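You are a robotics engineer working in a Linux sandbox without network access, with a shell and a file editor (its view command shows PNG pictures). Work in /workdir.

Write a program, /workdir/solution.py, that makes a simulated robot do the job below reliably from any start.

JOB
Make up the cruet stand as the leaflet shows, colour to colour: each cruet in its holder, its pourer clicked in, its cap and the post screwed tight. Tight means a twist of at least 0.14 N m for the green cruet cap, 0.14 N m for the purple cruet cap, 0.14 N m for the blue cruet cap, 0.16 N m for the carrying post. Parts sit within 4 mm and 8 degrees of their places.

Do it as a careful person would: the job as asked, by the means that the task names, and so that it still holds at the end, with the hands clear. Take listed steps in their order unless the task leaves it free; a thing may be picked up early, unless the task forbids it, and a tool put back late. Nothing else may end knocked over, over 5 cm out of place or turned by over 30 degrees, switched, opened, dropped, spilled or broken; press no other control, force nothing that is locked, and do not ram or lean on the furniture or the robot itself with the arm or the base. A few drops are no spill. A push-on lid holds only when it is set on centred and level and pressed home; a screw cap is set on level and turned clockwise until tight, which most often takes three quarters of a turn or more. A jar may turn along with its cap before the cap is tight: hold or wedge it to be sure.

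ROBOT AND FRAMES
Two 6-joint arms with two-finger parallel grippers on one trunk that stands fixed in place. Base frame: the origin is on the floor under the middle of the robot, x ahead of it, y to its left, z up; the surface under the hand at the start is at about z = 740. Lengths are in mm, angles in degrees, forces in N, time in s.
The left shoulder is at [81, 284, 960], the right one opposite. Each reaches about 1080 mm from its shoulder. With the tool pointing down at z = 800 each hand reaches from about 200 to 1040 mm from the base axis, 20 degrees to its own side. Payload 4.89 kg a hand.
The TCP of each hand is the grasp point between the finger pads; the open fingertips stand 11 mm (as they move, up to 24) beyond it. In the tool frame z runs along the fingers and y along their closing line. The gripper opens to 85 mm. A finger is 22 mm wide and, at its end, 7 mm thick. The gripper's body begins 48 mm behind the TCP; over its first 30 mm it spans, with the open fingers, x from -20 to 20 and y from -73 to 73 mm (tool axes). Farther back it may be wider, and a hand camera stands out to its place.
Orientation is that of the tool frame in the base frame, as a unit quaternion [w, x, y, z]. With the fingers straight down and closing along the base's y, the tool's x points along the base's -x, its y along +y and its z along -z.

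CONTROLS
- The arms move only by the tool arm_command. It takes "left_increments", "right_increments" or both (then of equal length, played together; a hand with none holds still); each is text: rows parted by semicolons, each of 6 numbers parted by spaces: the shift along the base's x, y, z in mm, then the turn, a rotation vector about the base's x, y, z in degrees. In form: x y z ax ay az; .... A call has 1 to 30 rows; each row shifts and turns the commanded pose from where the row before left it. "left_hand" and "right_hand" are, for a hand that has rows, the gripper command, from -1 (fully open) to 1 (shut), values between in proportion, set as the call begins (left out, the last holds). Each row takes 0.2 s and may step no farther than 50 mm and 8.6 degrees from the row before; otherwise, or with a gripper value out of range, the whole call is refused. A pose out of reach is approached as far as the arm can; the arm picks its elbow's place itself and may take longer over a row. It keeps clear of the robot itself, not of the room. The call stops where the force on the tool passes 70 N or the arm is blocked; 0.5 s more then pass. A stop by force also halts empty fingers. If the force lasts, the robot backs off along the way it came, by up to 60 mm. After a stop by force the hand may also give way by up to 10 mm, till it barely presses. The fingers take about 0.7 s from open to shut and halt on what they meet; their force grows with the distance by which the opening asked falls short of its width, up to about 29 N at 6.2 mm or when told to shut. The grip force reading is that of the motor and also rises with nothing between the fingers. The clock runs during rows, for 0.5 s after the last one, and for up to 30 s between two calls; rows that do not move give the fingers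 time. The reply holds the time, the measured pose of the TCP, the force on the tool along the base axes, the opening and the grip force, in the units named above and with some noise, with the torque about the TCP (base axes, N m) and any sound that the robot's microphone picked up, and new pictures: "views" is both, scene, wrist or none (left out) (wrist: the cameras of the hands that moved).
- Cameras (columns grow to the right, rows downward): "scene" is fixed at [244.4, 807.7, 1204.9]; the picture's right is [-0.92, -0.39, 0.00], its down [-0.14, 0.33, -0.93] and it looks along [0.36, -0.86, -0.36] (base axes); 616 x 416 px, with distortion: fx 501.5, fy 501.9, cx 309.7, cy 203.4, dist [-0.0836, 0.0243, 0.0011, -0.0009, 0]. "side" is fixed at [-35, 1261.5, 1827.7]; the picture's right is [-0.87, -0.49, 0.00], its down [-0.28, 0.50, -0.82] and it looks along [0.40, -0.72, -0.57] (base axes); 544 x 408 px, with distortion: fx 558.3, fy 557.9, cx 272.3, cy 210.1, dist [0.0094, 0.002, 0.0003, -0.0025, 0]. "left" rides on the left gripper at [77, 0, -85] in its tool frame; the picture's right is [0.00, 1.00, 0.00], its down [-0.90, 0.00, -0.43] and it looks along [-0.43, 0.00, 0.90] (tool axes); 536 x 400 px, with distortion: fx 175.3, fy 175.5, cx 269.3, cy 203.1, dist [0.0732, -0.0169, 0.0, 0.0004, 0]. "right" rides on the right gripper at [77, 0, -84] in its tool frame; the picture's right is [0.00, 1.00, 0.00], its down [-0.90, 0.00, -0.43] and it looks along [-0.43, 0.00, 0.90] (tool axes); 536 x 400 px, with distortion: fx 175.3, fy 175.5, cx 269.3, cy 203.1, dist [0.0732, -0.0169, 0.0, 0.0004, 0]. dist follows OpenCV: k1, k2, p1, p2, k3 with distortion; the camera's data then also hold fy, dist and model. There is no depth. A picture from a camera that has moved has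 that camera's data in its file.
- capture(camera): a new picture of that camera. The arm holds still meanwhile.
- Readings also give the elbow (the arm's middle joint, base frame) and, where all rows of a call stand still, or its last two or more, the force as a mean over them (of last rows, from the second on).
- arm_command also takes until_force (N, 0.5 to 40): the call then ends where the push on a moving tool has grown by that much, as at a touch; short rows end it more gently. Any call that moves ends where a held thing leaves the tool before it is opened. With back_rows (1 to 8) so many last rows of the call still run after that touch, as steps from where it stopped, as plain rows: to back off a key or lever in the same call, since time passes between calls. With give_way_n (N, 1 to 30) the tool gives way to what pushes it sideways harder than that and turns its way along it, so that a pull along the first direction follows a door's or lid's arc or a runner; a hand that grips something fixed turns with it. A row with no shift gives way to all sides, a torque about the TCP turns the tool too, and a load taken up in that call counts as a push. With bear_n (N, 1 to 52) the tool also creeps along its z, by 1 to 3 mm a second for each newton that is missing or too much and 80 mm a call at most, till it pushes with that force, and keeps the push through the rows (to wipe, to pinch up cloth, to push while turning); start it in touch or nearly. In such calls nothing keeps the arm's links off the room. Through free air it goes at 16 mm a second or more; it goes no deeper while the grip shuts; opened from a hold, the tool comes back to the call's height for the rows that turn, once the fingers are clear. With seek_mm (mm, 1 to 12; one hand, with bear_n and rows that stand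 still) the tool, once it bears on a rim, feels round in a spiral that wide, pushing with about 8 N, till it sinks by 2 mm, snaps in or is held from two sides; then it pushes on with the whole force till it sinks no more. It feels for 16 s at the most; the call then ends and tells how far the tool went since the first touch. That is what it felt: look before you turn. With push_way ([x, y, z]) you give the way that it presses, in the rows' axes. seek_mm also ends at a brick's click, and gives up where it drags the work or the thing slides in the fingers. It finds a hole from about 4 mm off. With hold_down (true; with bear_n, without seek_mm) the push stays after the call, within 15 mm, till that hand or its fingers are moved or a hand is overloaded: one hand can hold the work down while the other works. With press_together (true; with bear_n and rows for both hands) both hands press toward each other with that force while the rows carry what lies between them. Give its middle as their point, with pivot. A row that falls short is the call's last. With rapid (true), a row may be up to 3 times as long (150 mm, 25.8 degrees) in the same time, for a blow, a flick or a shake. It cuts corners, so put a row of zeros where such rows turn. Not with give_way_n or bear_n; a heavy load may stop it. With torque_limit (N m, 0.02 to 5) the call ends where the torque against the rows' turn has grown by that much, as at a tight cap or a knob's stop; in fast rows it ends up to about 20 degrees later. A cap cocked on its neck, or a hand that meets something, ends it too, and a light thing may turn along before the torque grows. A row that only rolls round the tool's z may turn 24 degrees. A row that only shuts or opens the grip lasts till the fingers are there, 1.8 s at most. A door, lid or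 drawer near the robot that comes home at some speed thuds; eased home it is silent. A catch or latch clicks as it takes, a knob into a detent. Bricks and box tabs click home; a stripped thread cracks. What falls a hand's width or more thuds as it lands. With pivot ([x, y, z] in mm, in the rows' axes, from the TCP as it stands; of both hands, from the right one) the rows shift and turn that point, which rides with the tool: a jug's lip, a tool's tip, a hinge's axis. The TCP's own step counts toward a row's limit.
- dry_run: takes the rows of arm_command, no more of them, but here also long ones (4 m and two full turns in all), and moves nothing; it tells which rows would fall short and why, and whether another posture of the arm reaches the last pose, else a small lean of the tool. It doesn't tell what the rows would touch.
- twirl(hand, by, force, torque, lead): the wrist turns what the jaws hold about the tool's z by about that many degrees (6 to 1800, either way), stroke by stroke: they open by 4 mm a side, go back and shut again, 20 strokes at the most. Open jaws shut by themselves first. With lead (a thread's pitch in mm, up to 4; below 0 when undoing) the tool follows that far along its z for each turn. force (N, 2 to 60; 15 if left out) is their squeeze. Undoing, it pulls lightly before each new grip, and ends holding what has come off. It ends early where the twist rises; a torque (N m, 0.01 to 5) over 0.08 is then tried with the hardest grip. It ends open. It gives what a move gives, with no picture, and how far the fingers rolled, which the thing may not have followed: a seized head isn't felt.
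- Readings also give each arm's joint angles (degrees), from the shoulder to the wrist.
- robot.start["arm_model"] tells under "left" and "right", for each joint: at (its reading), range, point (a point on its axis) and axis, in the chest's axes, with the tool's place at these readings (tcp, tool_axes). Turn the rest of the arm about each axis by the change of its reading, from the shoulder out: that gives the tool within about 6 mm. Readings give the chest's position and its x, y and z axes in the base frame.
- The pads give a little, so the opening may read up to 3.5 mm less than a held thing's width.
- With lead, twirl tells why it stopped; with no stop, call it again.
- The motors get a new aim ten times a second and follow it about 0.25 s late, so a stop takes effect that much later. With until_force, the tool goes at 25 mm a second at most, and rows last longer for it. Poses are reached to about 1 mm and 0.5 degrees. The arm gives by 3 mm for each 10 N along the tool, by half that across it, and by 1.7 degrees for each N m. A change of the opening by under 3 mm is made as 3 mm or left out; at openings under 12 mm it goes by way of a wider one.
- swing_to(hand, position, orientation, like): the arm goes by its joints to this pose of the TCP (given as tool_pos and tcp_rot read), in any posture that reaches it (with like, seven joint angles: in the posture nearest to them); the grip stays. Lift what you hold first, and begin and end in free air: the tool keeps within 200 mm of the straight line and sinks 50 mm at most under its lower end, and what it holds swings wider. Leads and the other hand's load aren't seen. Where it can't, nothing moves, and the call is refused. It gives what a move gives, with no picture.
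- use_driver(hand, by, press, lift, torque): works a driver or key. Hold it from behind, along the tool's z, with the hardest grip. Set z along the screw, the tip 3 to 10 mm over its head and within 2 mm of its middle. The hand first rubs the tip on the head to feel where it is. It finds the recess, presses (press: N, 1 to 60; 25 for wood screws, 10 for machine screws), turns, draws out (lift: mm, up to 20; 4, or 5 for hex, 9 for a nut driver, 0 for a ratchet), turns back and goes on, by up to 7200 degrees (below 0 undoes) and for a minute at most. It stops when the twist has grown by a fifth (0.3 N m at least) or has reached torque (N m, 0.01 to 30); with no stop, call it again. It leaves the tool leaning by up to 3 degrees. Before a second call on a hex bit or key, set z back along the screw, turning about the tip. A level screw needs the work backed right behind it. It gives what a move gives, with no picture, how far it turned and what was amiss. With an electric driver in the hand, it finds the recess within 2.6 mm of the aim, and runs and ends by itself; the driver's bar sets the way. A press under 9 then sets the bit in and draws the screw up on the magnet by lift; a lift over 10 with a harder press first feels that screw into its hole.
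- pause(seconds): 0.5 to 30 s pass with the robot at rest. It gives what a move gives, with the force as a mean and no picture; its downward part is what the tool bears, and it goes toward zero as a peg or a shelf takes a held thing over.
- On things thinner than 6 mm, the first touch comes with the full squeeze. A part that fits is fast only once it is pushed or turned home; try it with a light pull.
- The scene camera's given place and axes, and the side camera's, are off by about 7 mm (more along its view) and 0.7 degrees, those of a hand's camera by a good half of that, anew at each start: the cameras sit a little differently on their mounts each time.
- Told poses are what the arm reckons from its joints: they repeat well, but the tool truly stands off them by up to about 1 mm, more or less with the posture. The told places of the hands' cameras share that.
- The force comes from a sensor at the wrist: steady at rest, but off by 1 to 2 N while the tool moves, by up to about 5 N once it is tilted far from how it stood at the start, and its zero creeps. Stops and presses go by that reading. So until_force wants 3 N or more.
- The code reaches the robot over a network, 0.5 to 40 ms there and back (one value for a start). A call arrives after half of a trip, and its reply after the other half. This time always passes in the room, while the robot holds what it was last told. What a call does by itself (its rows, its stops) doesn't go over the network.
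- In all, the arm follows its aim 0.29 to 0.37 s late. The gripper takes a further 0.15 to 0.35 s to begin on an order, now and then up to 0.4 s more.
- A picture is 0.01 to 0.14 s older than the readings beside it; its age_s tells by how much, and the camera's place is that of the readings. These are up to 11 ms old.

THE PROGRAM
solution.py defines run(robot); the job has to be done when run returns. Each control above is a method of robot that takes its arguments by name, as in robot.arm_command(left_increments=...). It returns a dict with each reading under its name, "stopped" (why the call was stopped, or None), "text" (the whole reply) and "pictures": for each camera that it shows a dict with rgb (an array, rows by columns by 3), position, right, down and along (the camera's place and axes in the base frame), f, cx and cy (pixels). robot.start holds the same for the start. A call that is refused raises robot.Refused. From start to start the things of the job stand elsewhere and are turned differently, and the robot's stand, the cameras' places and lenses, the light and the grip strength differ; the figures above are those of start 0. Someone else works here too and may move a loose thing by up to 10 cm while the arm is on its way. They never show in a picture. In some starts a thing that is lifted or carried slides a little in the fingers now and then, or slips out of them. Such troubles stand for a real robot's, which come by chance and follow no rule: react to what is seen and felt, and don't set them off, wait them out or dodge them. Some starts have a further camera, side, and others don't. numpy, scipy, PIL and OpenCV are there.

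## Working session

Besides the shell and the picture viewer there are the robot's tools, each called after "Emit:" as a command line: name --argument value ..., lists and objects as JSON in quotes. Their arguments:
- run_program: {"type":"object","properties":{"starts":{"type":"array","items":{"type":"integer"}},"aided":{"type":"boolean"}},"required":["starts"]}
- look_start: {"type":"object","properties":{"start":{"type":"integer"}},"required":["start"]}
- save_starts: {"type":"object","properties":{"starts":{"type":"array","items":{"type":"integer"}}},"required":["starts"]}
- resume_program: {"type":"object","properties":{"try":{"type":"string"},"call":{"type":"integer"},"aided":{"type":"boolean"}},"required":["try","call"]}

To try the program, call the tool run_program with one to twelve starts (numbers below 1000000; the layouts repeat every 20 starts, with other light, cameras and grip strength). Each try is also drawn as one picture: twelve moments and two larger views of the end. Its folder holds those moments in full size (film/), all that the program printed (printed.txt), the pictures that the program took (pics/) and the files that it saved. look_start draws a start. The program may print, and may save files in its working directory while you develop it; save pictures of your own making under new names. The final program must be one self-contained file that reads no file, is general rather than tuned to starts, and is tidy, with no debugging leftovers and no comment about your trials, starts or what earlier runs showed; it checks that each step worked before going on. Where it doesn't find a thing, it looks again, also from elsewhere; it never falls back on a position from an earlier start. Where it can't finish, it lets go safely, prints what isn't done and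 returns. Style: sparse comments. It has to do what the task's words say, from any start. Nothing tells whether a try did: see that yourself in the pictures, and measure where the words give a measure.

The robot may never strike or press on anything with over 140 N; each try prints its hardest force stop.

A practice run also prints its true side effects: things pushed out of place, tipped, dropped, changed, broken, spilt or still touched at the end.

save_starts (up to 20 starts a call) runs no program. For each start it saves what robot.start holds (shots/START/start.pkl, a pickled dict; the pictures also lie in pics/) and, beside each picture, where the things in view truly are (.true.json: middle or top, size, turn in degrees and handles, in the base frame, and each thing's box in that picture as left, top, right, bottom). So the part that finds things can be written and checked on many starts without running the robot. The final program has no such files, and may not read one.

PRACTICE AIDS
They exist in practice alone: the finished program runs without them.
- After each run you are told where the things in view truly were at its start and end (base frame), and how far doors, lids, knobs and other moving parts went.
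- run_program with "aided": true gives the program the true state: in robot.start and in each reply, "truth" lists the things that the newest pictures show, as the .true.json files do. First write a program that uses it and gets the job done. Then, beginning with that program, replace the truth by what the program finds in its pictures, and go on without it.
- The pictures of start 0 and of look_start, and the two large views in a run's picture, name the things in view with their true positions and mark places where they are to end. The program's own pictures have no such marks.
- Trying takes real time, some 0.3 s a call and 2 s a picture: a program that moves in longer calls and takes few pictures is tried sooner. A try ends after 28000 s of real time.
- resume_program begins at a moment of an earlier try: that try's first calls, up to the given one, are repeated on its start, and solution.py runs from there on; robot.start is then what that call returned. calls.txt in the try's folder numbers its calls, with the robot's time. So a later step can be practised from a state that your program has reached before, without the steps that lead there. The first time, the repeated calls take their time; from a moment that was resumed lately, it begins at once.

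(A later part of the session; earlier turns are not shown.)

View /workdir/v/sc0.png

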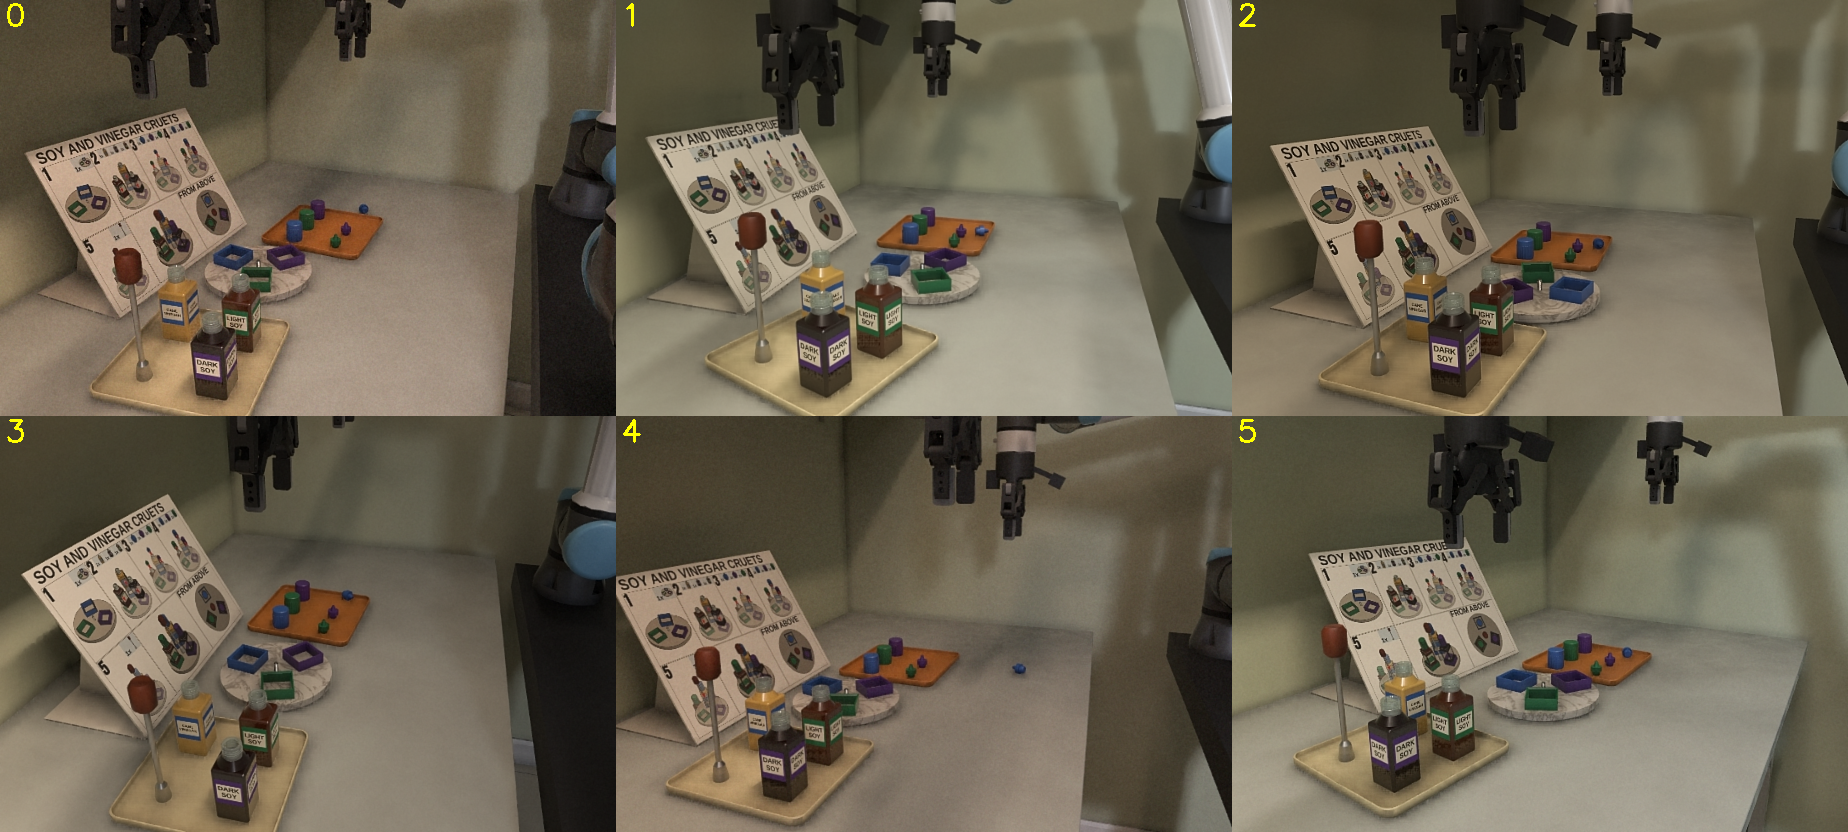

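View /workdir/v/sc1.png

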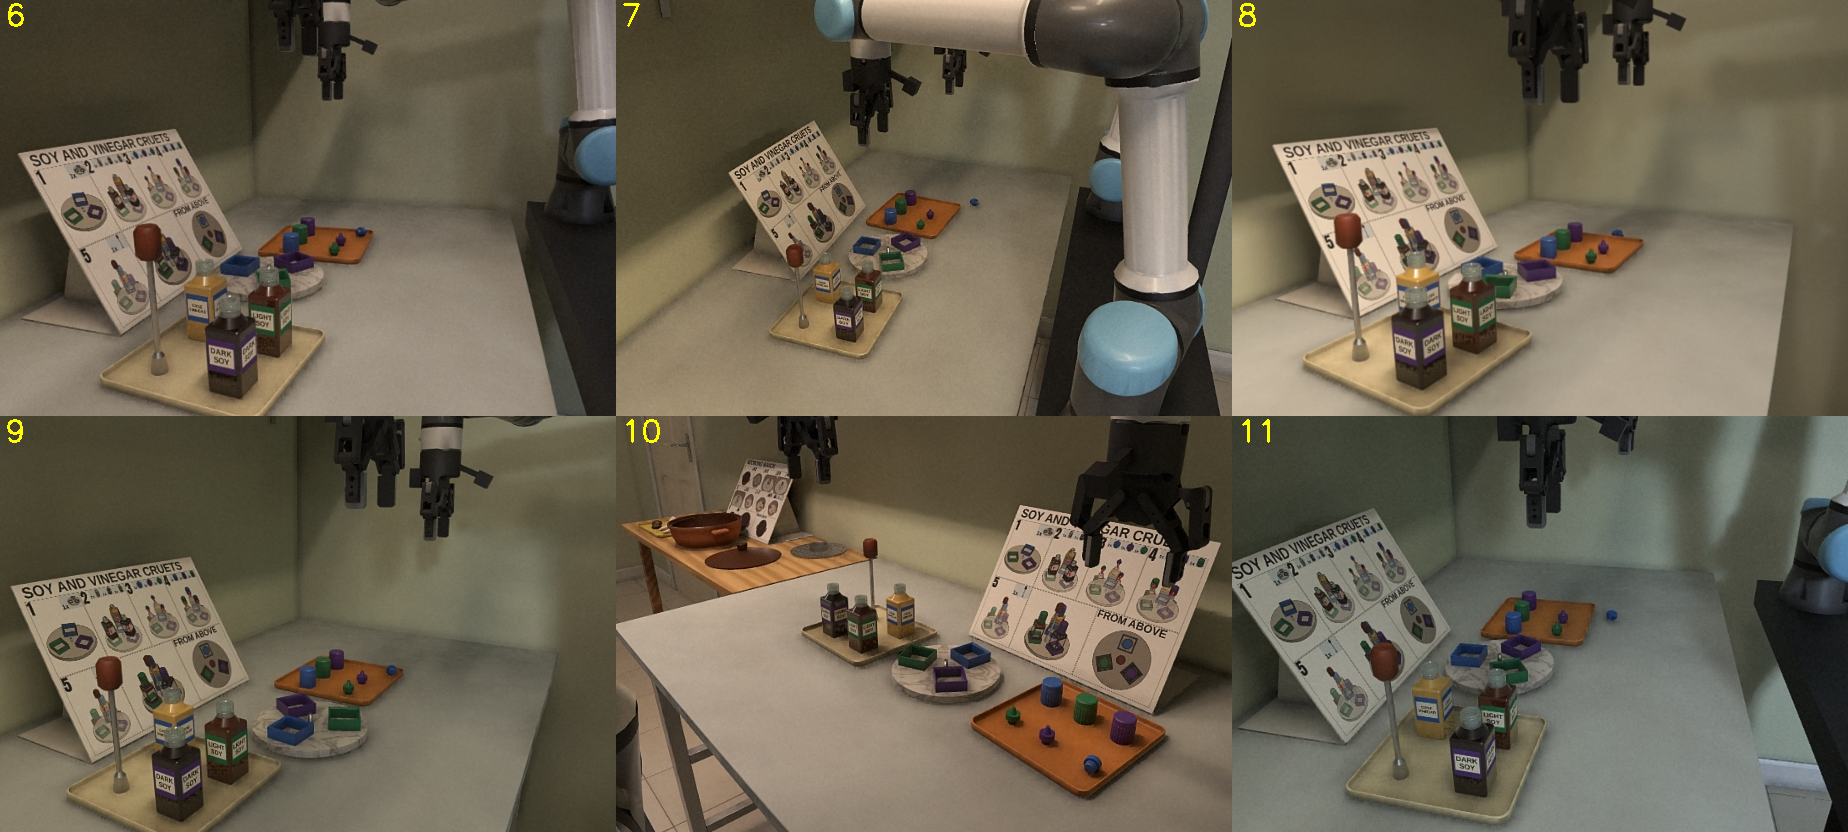

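View /workdir/v/sc2.png

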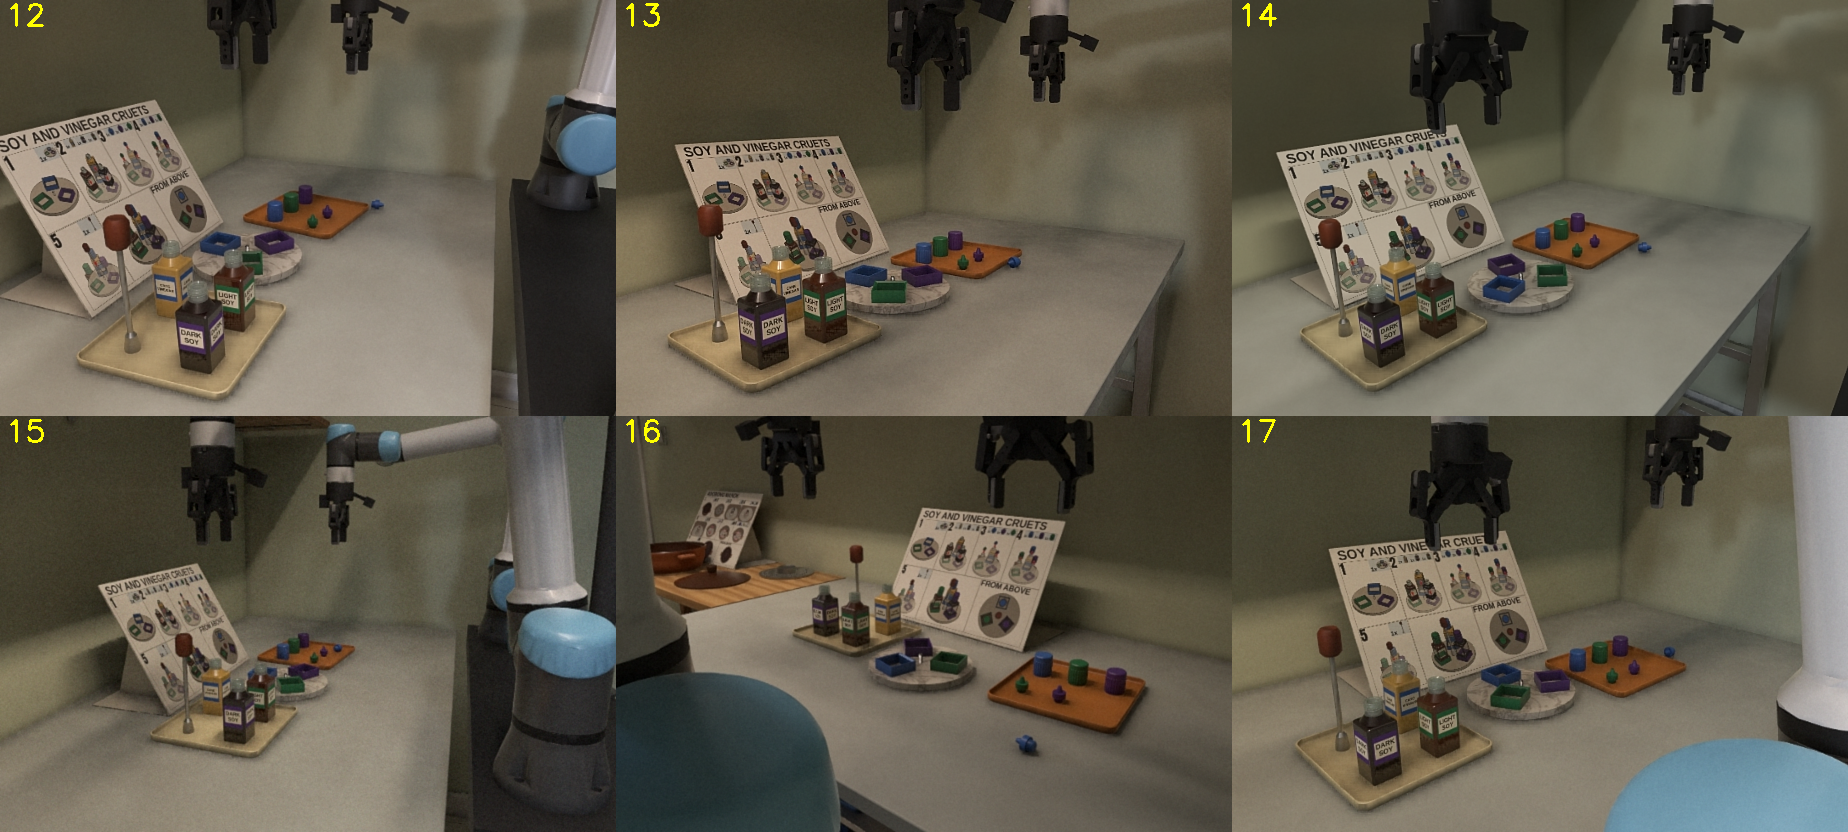

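```bash
cd /workdir; cat > lib0.py <<'E'
import numpy as np, cv2, pickle
from scipy.spatial.transform import Rotation as Rot
DOWN=Rot.from_quat([0,1,0,0])
def Rz(a): return Rot.from_euler('z',a,degrees=True)
def Ry(a): return Rot.from_euler('y',a,degrees=True)
def Rx(a): return Rot.from_euler('x',a,degrees=True)
class Bot:
    def __init__(s,robot):
        s.r=robot; s.st=dict(robot.start); s.n=0; s.truth={}; s.note(robot.start)
    def note(s,rep):
        s.st.update(rep); s.last=rep
        for t in rep.get('truth',[]) or []:
            if isinstance(t,dict): s.truth[t['name']]=t
        return rep
    def pos(s,h): return np.array(s.st[h+'_tool_pos'],float)
    def rot(s,h):
        w,x,y,z=s.st[h+'_tcp_rot']; return Rot.from_quat([x,y,z,w])
    def rows(s,h,rows,grip=None,**k):
        a={h+'_increments':';'.join(' '.join('%.3f'%v for v in r) for r in rows)}
        if grip is not None: a[h+'_hand']=grip
        return s.note(s.r.arm_command(**a,**k))
    def go(s,h,p=None,R=None,step=40,astep=8,grip=None,**k):
        d=np.zeros(3) if p is None else np.array(p,float)-s.pos(h)
        w=np.zeros(3) if R is None else (R*s.rot(h).inv()).as_rotvec(degrees=True)
        n=int(max(1,np.ceil(np.linalg.norm(d)/step),np.ceil(np.linalg.norm(w)/astep)))
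        row=np.r_[d,w]/n
        while n>0:
            m=min(n,30); rep=s.rows(h,[row]*m,grip,**k); n-=m
            if rep['stopped']: print('STOP',rep['stopped']); break
        return rep
    def grip(s,h,w,n=1):
        return s.rows(h,[np.zeros(6)]*n,float(np.clip(1-2*w/85,-1,1)))
    def snap(s,cam,name=None):
        rep=s.note(s.r.capture(camera=cam)); p=rep['pictures'][cam]
        if name:
            d=dict(p); d['truth']=rep.get('truth')
            for h in('left','right'): d[h]=(s.pos(h),s.rot(h).as_matrix(),s.st[h+'_gripper_width'])
            pickle.dump(d,open(name+'.pkl','wb'))
        return p
E
cat > e1.py <<'E'
def run(robot):
    b=Bot(robot)
    print(robot.start['truth'])
    T=b.truth
    st=np.array(T['cruet stand']['centre']); 
    b.go('right',[500,-400,1050],DOWN)
    print(b.last['text'])
    # leaflet
    b.go('left',[st[0]+60,st[1]+0,1040],Ry(-50)*DOWN); print(b.last['text'])
    b.snap('left','leaf0')
    for dy,z in((-130,1000),(0,1000),(130,1000),(130,900),(0,900),(-130,900)):
        b.go('left',[st[0]+130-(1000-z)*0.5,st[1]+dy,z+20],Ry(-50)*DOWN); b.snap('left','leaf_%d_%d'%(dy,z))
    b.go('left',[st[0],st[1],1000],DOWN)
    b.go('left',[st[0]+20,st[1],830],DOWN); b.snap('left','stand')
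    print(b.last['text'])
    b.go('left',[st[0]-60,st[1],830],Ry(-30)*DOWN); b.snap('left','stand2')
    b.go('left',[st[0],st[1],1000],DOWN)
    c=np.array(T['light soy cruet']['centre'])
    b.go('left',[c[0],c[1],1000],DOWN)
    b.go('left',[c[0],c[1],900],DOWN);b.snap('left','cruet')
    b.go('left',[c[0]-60,c[1],880],Ry(-40)*DOWN);b.snap('left','cruet2')
    b.go('left',[c[0]-60,c[1]+100,1050],DOWN)
    c=np.array(T['purple pourer']['centre'])
    b.go('right',[c[0],c[1],1000],DOWN)
    b.go('right',[c[0]+10,c[1],810],DOWN);b.snap('right','pourer')
    b.go('right',[c[0]-20,c[1],800],Ry(-35)*DOWN);b.snap('right','pourer2')
    c=np.array(T['blue pourer']['centre'])
    b.go('right',[c[0],c[1],850],DOWN)
    b.go('right',[c[0]+20,c[1],785],DOWN);b.snap('right','blue')
    b.go('right',[c[0]+20,c[1],785],Rz(60)*DOWN);b.snap('right','blue2')
    b.go('right',[c[0]+20,c[1],785],Rz(-60)*DOWN);b.snap('right','blue3')
    print(b.last['text'])
    print(b.last.keys())
E
cat lib0.py e1.py > solution.py
```

```text
(no output)
```

Emit:
run_program --starts '[0]' --aided true

```text
start 0: the program ran to its end; ended at 43 s after 39 calls; force stops 0; side effects: none; picture: runs/002_start0/film.png
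truly, at the start (base frame, mm): cruet stand middle [647.0, 73.0, 758.0], turned -96.0 degrees; light soy cruet middle [569.0, 269.0, 800.0], turned -81.0 degrees; dark soy cruet middle [553.0, 368.0, 800.0], turned -81.0 degrees; vinegar cruet middle [668.0, 286.0, 800.0], turned -81.0 degrees; green pourer middle [555.0, -97.0, 758.0], turned 90.0 degrees; green cruet cap middle [650.0, -165.0, 764.0], turned 90.0 degrees; purple pourer middle [555.0, -165.0, 758.0], turned 90.0 degrees; purple cruet cap middle [650.0, -233.0, 764.0], turned 90.0 degrees; blue pourer middle [559.0, -314.0, 751.0], turned 126.0 degrees; blue cruet cap middle [650.0, -97.0, 764.0], turned 90.0 degrees; carrying post middle [655.0, 390.0, 839.0], turned 99.0 degrees; cream tray middle [610.0, 327.0, 752.0], turned -81.0 degrees; orange tray middle [605.0, -165.0, 747.0], turned -90.0 degrees
truly, at the end (base frame, mm): cruet stand middle [647.0, 73.0, 758.0], turned -96.0 degrees; light soy cruet middle [569.0, 269.0, 800.0], turned -81.0 degrees; dark soy cruet middle [553.0, 368.0, 800.0], turned -81.0 degrees; vinegar cruet middle [668.0, 286.0, 800.0], turned -81.0 degrees; green pourer middle [555.0, -97.0, 758.0], turned 90.0 degrees; green cruet cap middle [650.0, -165.0, 764.0], turned 90.0 degrees; purple pourer middle [555.0, -165.0, 758.0], turned 90.0 degrees; purple cruet cap middle [650.0, -233.0, 764.0], turned 90.0 degrees; blue pourer middle [559.0, -314.0, 751.0], turned 126.0 degrees; blue cruet cap middle [650.0, -97.0, 764.0], turned 90.0 degrees; carrying post middle [655.0, 390.0, 839.0], turned 99.0 degrees; orange tray middle [605.0, -165.0, 747.0], turned -90.0 degrees; cream tray middle [610.0, 327.0, 752.0], turned -81.0 degrees
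': 0, 'foot_top_z': [744.0, 773.0]}, {'name': 'purple cruet cap', 'centre': [650.0, -233.0, 764.0], 'size': [34.0, 34.0, 40.0], 'yaw': 90.0, 'tilt': 0, 'foot_top_z': [744.0, 784.0]}, {'name': 'blue pourer', 'centre': [559.0, -314.0, 751.0], 'size': [23.0, 23.0, 29.0], 'yaw': 126.0, 'tilt': 90, 'foot_top_z': [740.0, 763.0]}, {'name': 'blue cruet cap', 'centre': [650.0, -97.0, 764.0], 'size': [34.0, 34.0, 40.0], 'yaw': 90.0, 'tilt': 0, 'foot_top_z': [744.0, 784.0]}, {'name': 'carrying post', 'centre': [655.0, 390.0, 839.0], 'size': [32.0, 32.0, 190.0], 'yaw': 99.0, 'tilt': 0, 'foot_top_z': [744.0, 934.0]}, {'name': 'cream tray', 'centre': [610.0, 327.0, 752.0], 'size': [220.0, 220.0, 24.0], 'yaw': -81.0, 'tilt': 0, 'foot_top_z': [740.0, 764.0]}, {'name': 'orange tray', 'centre': [605.0, -165.0, 747.0], 'size': [220.0, 220.0, 14.0], 'yaw': -90.0, 'tilt': 0, 'foot_top_z': [740.0, 754.0]}]
time_s: 2.2
left_tool_pos: [580.6, 366.3, 1139.0]
left_tcp_rot: [0.0, 0.0, 1.0, 0.0]
left_force: [-0.1, 0.0, -0.1]
left_moment: [0.01, -0.02, 0.0]
left_gripper_width: 85.2
left_grip_force: 0.1
left_joint angles: [-9.0, 1.9, 0.0, 88.7, 90.5, 90.0, -8.9]
left_elbow: [74.9, 415.1, 1385.0]
right_tool_pos: [499.7, -400.4, 1050.3]
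right_tcp_rot: [0.001, 0.0, 1.0, 0.002]
right_force: [-0.9, 1.3, -0.1]
right_moment: [-0.19, -0.15, 0.02]
right_gripper_width: 85.2
right_grip_force: 0.0
right_joint angles: [-15.3, -8.5, 0.0, 111.5, 103.0, 89.8, -15.3]
right_elbow: [1.0, -397.1, 1380.0]
right joints allow a turn about the tool's z of: [190.0, -160.0]
chest position: [-0.1, 0.3, 959.9]
chest axes: [[1.0, -0.0001, 0.0001], [0.0001, 1.0, -0.0001], [-0.0001, 0.0001, 1.0]]
time_s: 4.8
left_tool_pos: [706.5, 72.6, 1040.2]
left_tcp_rot: [0.42, -0.002, 0.907, 0.0]
left_force: [-0.6, 2.1, -1.3]
left_moment: [-0.15, -0.24, -0.24]
left_gripper_width: 85.2
left_grip_force: 0.2
left_joint angles: [23.6, 24.0, 0.0, 100.9, 172.1, 107.9, 16.0]
left_elbow: [216.0, 344.0, 1347.8]
right_tool_pos: [500.0, -400.1, 1050.3]
right_tcp_rot: [0.0, 0.001, 1.0, 0.0]
right_force: [-0.3, 0.2, -0.4]
right_moment: [-0.04, -0.08, 0.03]
right_gripper_width: 85.2
right_grip_force: 0.1
right_joint angles: [-15.1, -8.4, 0.0, 111.4, 103.0, 90.0, -15.0]
right_elbow: [2.0, -397.2, 1380.0]
left joints allow a turn about the tool's z of: [190.0, -160.0]
chest position: [0.0, 0.1, 959.9]
chest axes: [[1.0, -0.0001, 0.0], [0.0001, 1.0, 0.0], [0.0, 0.0, 1.0]]
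taken
taken
dict_keys(['stopped', 'text', 'taken', 'truth', 'pictures'])
```

```bash
cd /workdir; ls runs/002_start0 runs/002_start0/*/; cat runs/002_start0/calls.txt | head -50; head -c 1500 runs/002_start0/printed.txt
```

```text
runs/002_start0:
blue.pkl
blue2.pkl
blue3.pkl
calls.txt
cruet.pkl
cruet2.pkl
film
film.png
leaf0.pkl
leaf_-130_1000.pkl
leaf_-130_900.pkl
leaf_0_1000.pkl
leaf_0_900.pkl
leaf_130_1000.pkl
leaf_130_900.pkl
pics
pourer.pkl
pourer2.pkl
printed.txt
solution.py
stand.pkl
stand2.pkl

runs/002_start0/film/:
00_0s.png
01_6s.png
02_6s.png
03_12s.png
04_17s.png
05_24s.png
06_24s.png
07_31s.png
08_36s.png
09_43s.png
10_43s.png
11_43s.png

runs/002_start0/pics/:
000_left.json
000_left.png
000_right.json
000_right.png
000_scene.json
000_scene.png
000_side.json
000_side.png
003_left.json
003_left.png
006_left.json
006_left.png
008_left.json
008_left.png
010_left.json
010_left.png
013_left.json
013_left.png
015_left.json
015_left.png
017_left.json
017_left.png
021_left.json
021_left.png
023_left.json
023_left.png
028_left.json
028_left.png
030_left.json
030_left.png
035_right.json
035_right.png
037_right.json
037_right.png
041_right.json
041_right.png
043_right.json
043_right.png
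046_right.json
046_right.png
1 2.2 s arm_command
2 4.8 s arm_command
3 4.9 s capture
4 6.3 s arm_command
5 6.4 s capture
6 7.8 s arm_command
7 7.8 s capture
8 10.1 s arm_command
9 10.2 s capture
10 12.3 s arm_command
11 12.3 s capture
12 13.8 s arm_command
13 13.8 s capture
14 15.2 s arm_command
15 15.3 s capture
16 17.3 s arm_command
17 19.0 s arm_command
18 19.0 s capture
19 20.4 s arm_command
20 20.5 s capture
21 22.1 s arm_command
22 24.0 s arm_command
23 25.2 s arm_command
24 25.2 s capture
25 26.9 s arm_command
26 26.9 s capture
27 28.7 s arm_command
28 30.8 s arm_command
29 32.4 s arm_command
30 32.5 s capture
31 34.2 s arm_command
32 34.2 s capture
33 36.1 s arm_command
34 37.1 s arm_command
35 37.2 s capture
36 39.4 s arm_command
37 39.4 s capture
38 43.3 s arm_command
39 43.3 s capture
[{'name': 'cruet stand', 'centre': [647.0, 73.0, 758.0], 'size': [200.0, 200.0, 36.0], 'yaw': -96.0, 'tilt': 0, 'foot_top_z': [740.0, 776.0]}, {'name': 'light soy cruet', 'centre': [569.0, 269.0, 800.0], 'size': [45.0, 45.0, 113.0], 'yaw': -81.0, 'tilt': 0, 'foot_top_z': [744.0, 857.0]}, {'name': 'dark soy cruet', 'centre': [553.0, 368.0, 800.0], 'size': [45.0, 45.0, 113.0], 'yaw': -81.0, 'tilt': 0, 'foot_top_z': [744.0, 857.0]}, {'name': 'vinegar cruet', 'centre': [668.0, 286.0, 800.0], 'size': [45.0, 45.0, 113.0], 'yaw': -81.0, 'tilt': 0, 'foot_top_z': [744.0, 857.0]}, {'name': 'green pourer', 'centre': [555.0, -97.0, 758.0], 'size': [23.0, 23.0, 29.0], 'yaw': 90.0, 'tilt': 0, 'foot_top_z': [744.0, 773.0]}, {'name': 'green cruet cap', 'centre': [650.0, -165.0, 764.0], 'size': [34.0, 34.0, 40.0], 'yaw': 90.0, 'tilt': 0, 'foot_top_z': [744.0, 784.0]}, {'name': 'purple pourer', 'centre': [555.0, -165.0, 758.0], 'size': [23.0, 23.0, 29.0], 'yaw': 90.0, 'tilt': 0, 'foot_top_z': [744.0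, 773.0]}, {'name': 'purple cruet cap', 'centre': [650.0, -233.0, 764.0], 'size': [34.0, 34.0, 40.0], 'yaw': 90.0, 'tilt': 0, 'foot_top_z': [744.0, 784.0]}, {'name': 'blue pourer', 'centre': [559.0, -314.0, 751.0], 'size': [23.0, 23.0, 29.0], 'yaw': 126.0, 'tilt': 90, 'foot_top_z': [740.0, 763.0]}, {'name': 'blue cruet cap', 'centre': [650.0, -97.0, 764.0], 'size': [34.0, 34.0, 40.0], 'yaw': 90.0, 'tilt': 0, 'foot_top_z': [744.0, 784.0]}, {'name': 'carrying post', 'centre': [655.0, 390.0, 839.0], 's
```

View /workdir/runs/002_start0/film.png

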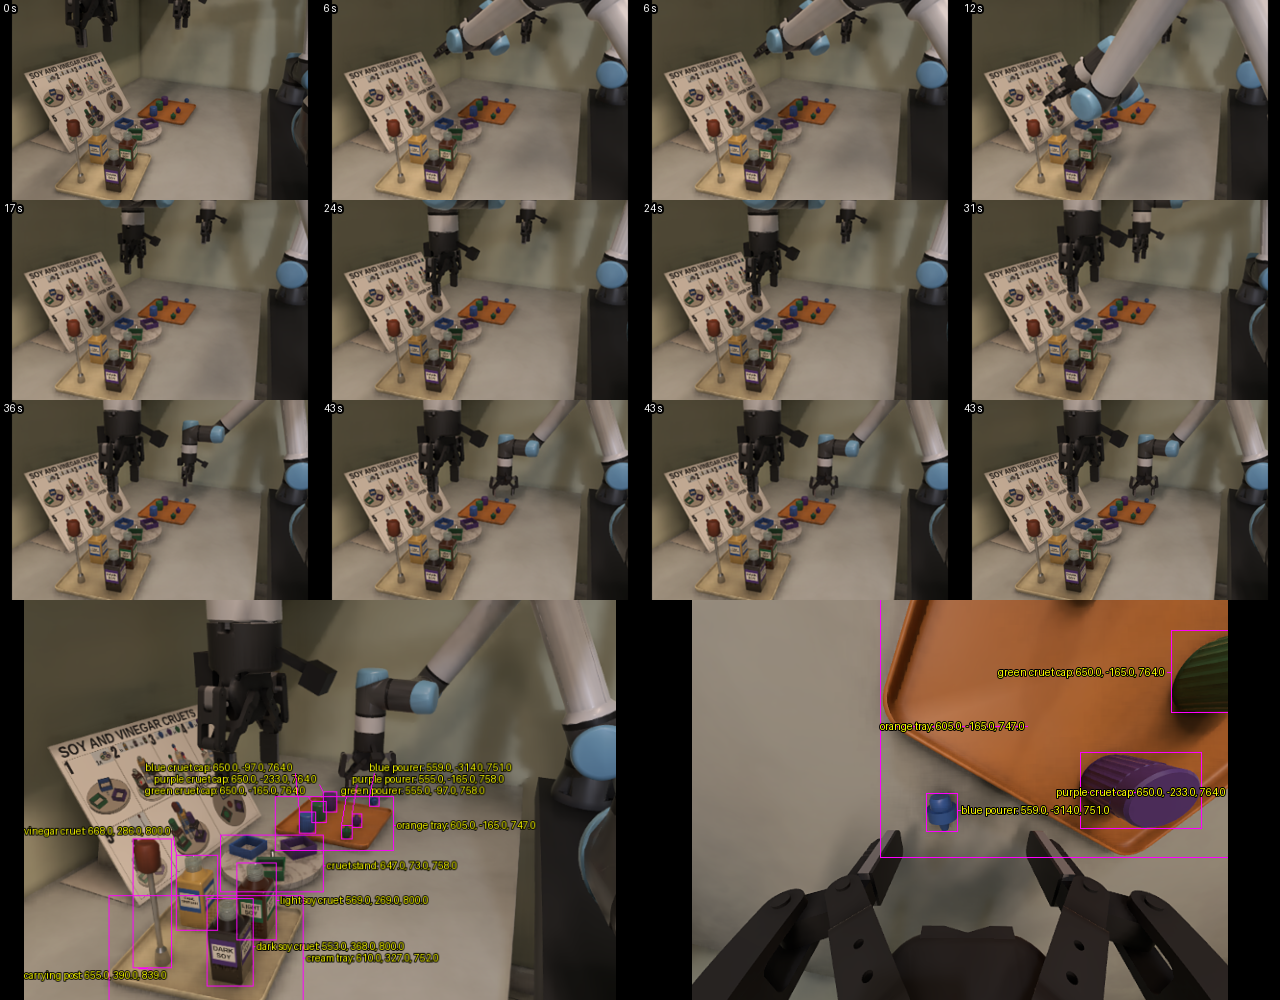

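```bash
cd /workdir; cat > mont.py <<'E'
import sys,pickle,cv2,numpy as np
# mont.py out scale cols [crop=x0,y0,x1,y1] [rot] files
out=sys.argv[1]; sc=float(sys.argv[2]); cols=int(sys.argv[3]); crop=None; rot=False; ims=[]
for f in sys.argv[4:]:
    if f.startswith('crop='): crop=list(map(int,f[5:].split(','))); continue
    if f=='rot': rot=True; continue
    im=pickle.load(open(f,'rb'))['rgb'][:,:,::-1] if f.endswith('pkl') else cv2.imread(f)
    if crop: im=im[crop[1]:crop[3],crop[0]:crop[2]]
    if rot: im=im[::-1,::-1]
    im=cv2.resize(np.ascontiguousarray(im),None,fx=sc,fy=sc,interpolation=cv2.INTER_CUBIC)
    cv2.putText(im,f.split('/')[-1],(3,14),0,0.5,(0,255,255),1); ims.append(im)
H=max(i.shape[0] for i in ims); W=max(i.shape[1] for i in ims)
ims=[cv2.copyMakeBorder(i,0,H-i.shape[0],0,W-i.shape[1],0) for i in ims]
while len(ims)%cols: ims.append(ims[0]*0)
cv2.imwrite(out,np.vstack([np.hstack(ims[i:i+cols]) for i in range(0,len(ims),cols)]))
E
R=runs/002_start0; python3 mont.py v/a.png 1.6 2 rot $R/leaf0.pkl $R/leaf_0_1000.pkl $R/leaf_130_900.pkl $R/leaf_-130_900.pkl;  python3 mont.py v/b.png 1.6 2 rot $R/stand.pkl $R/stand2.pkl $R/cruet.pkl $R/cruet2.pkl; python3 mont.py v/c.png 3 2 crop=120,80,420,300 rot $R/pourer.pkl $R/pourer2.pkl $R/blue.pkl $R/blue2.pkl
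```

```text
(no output)
```

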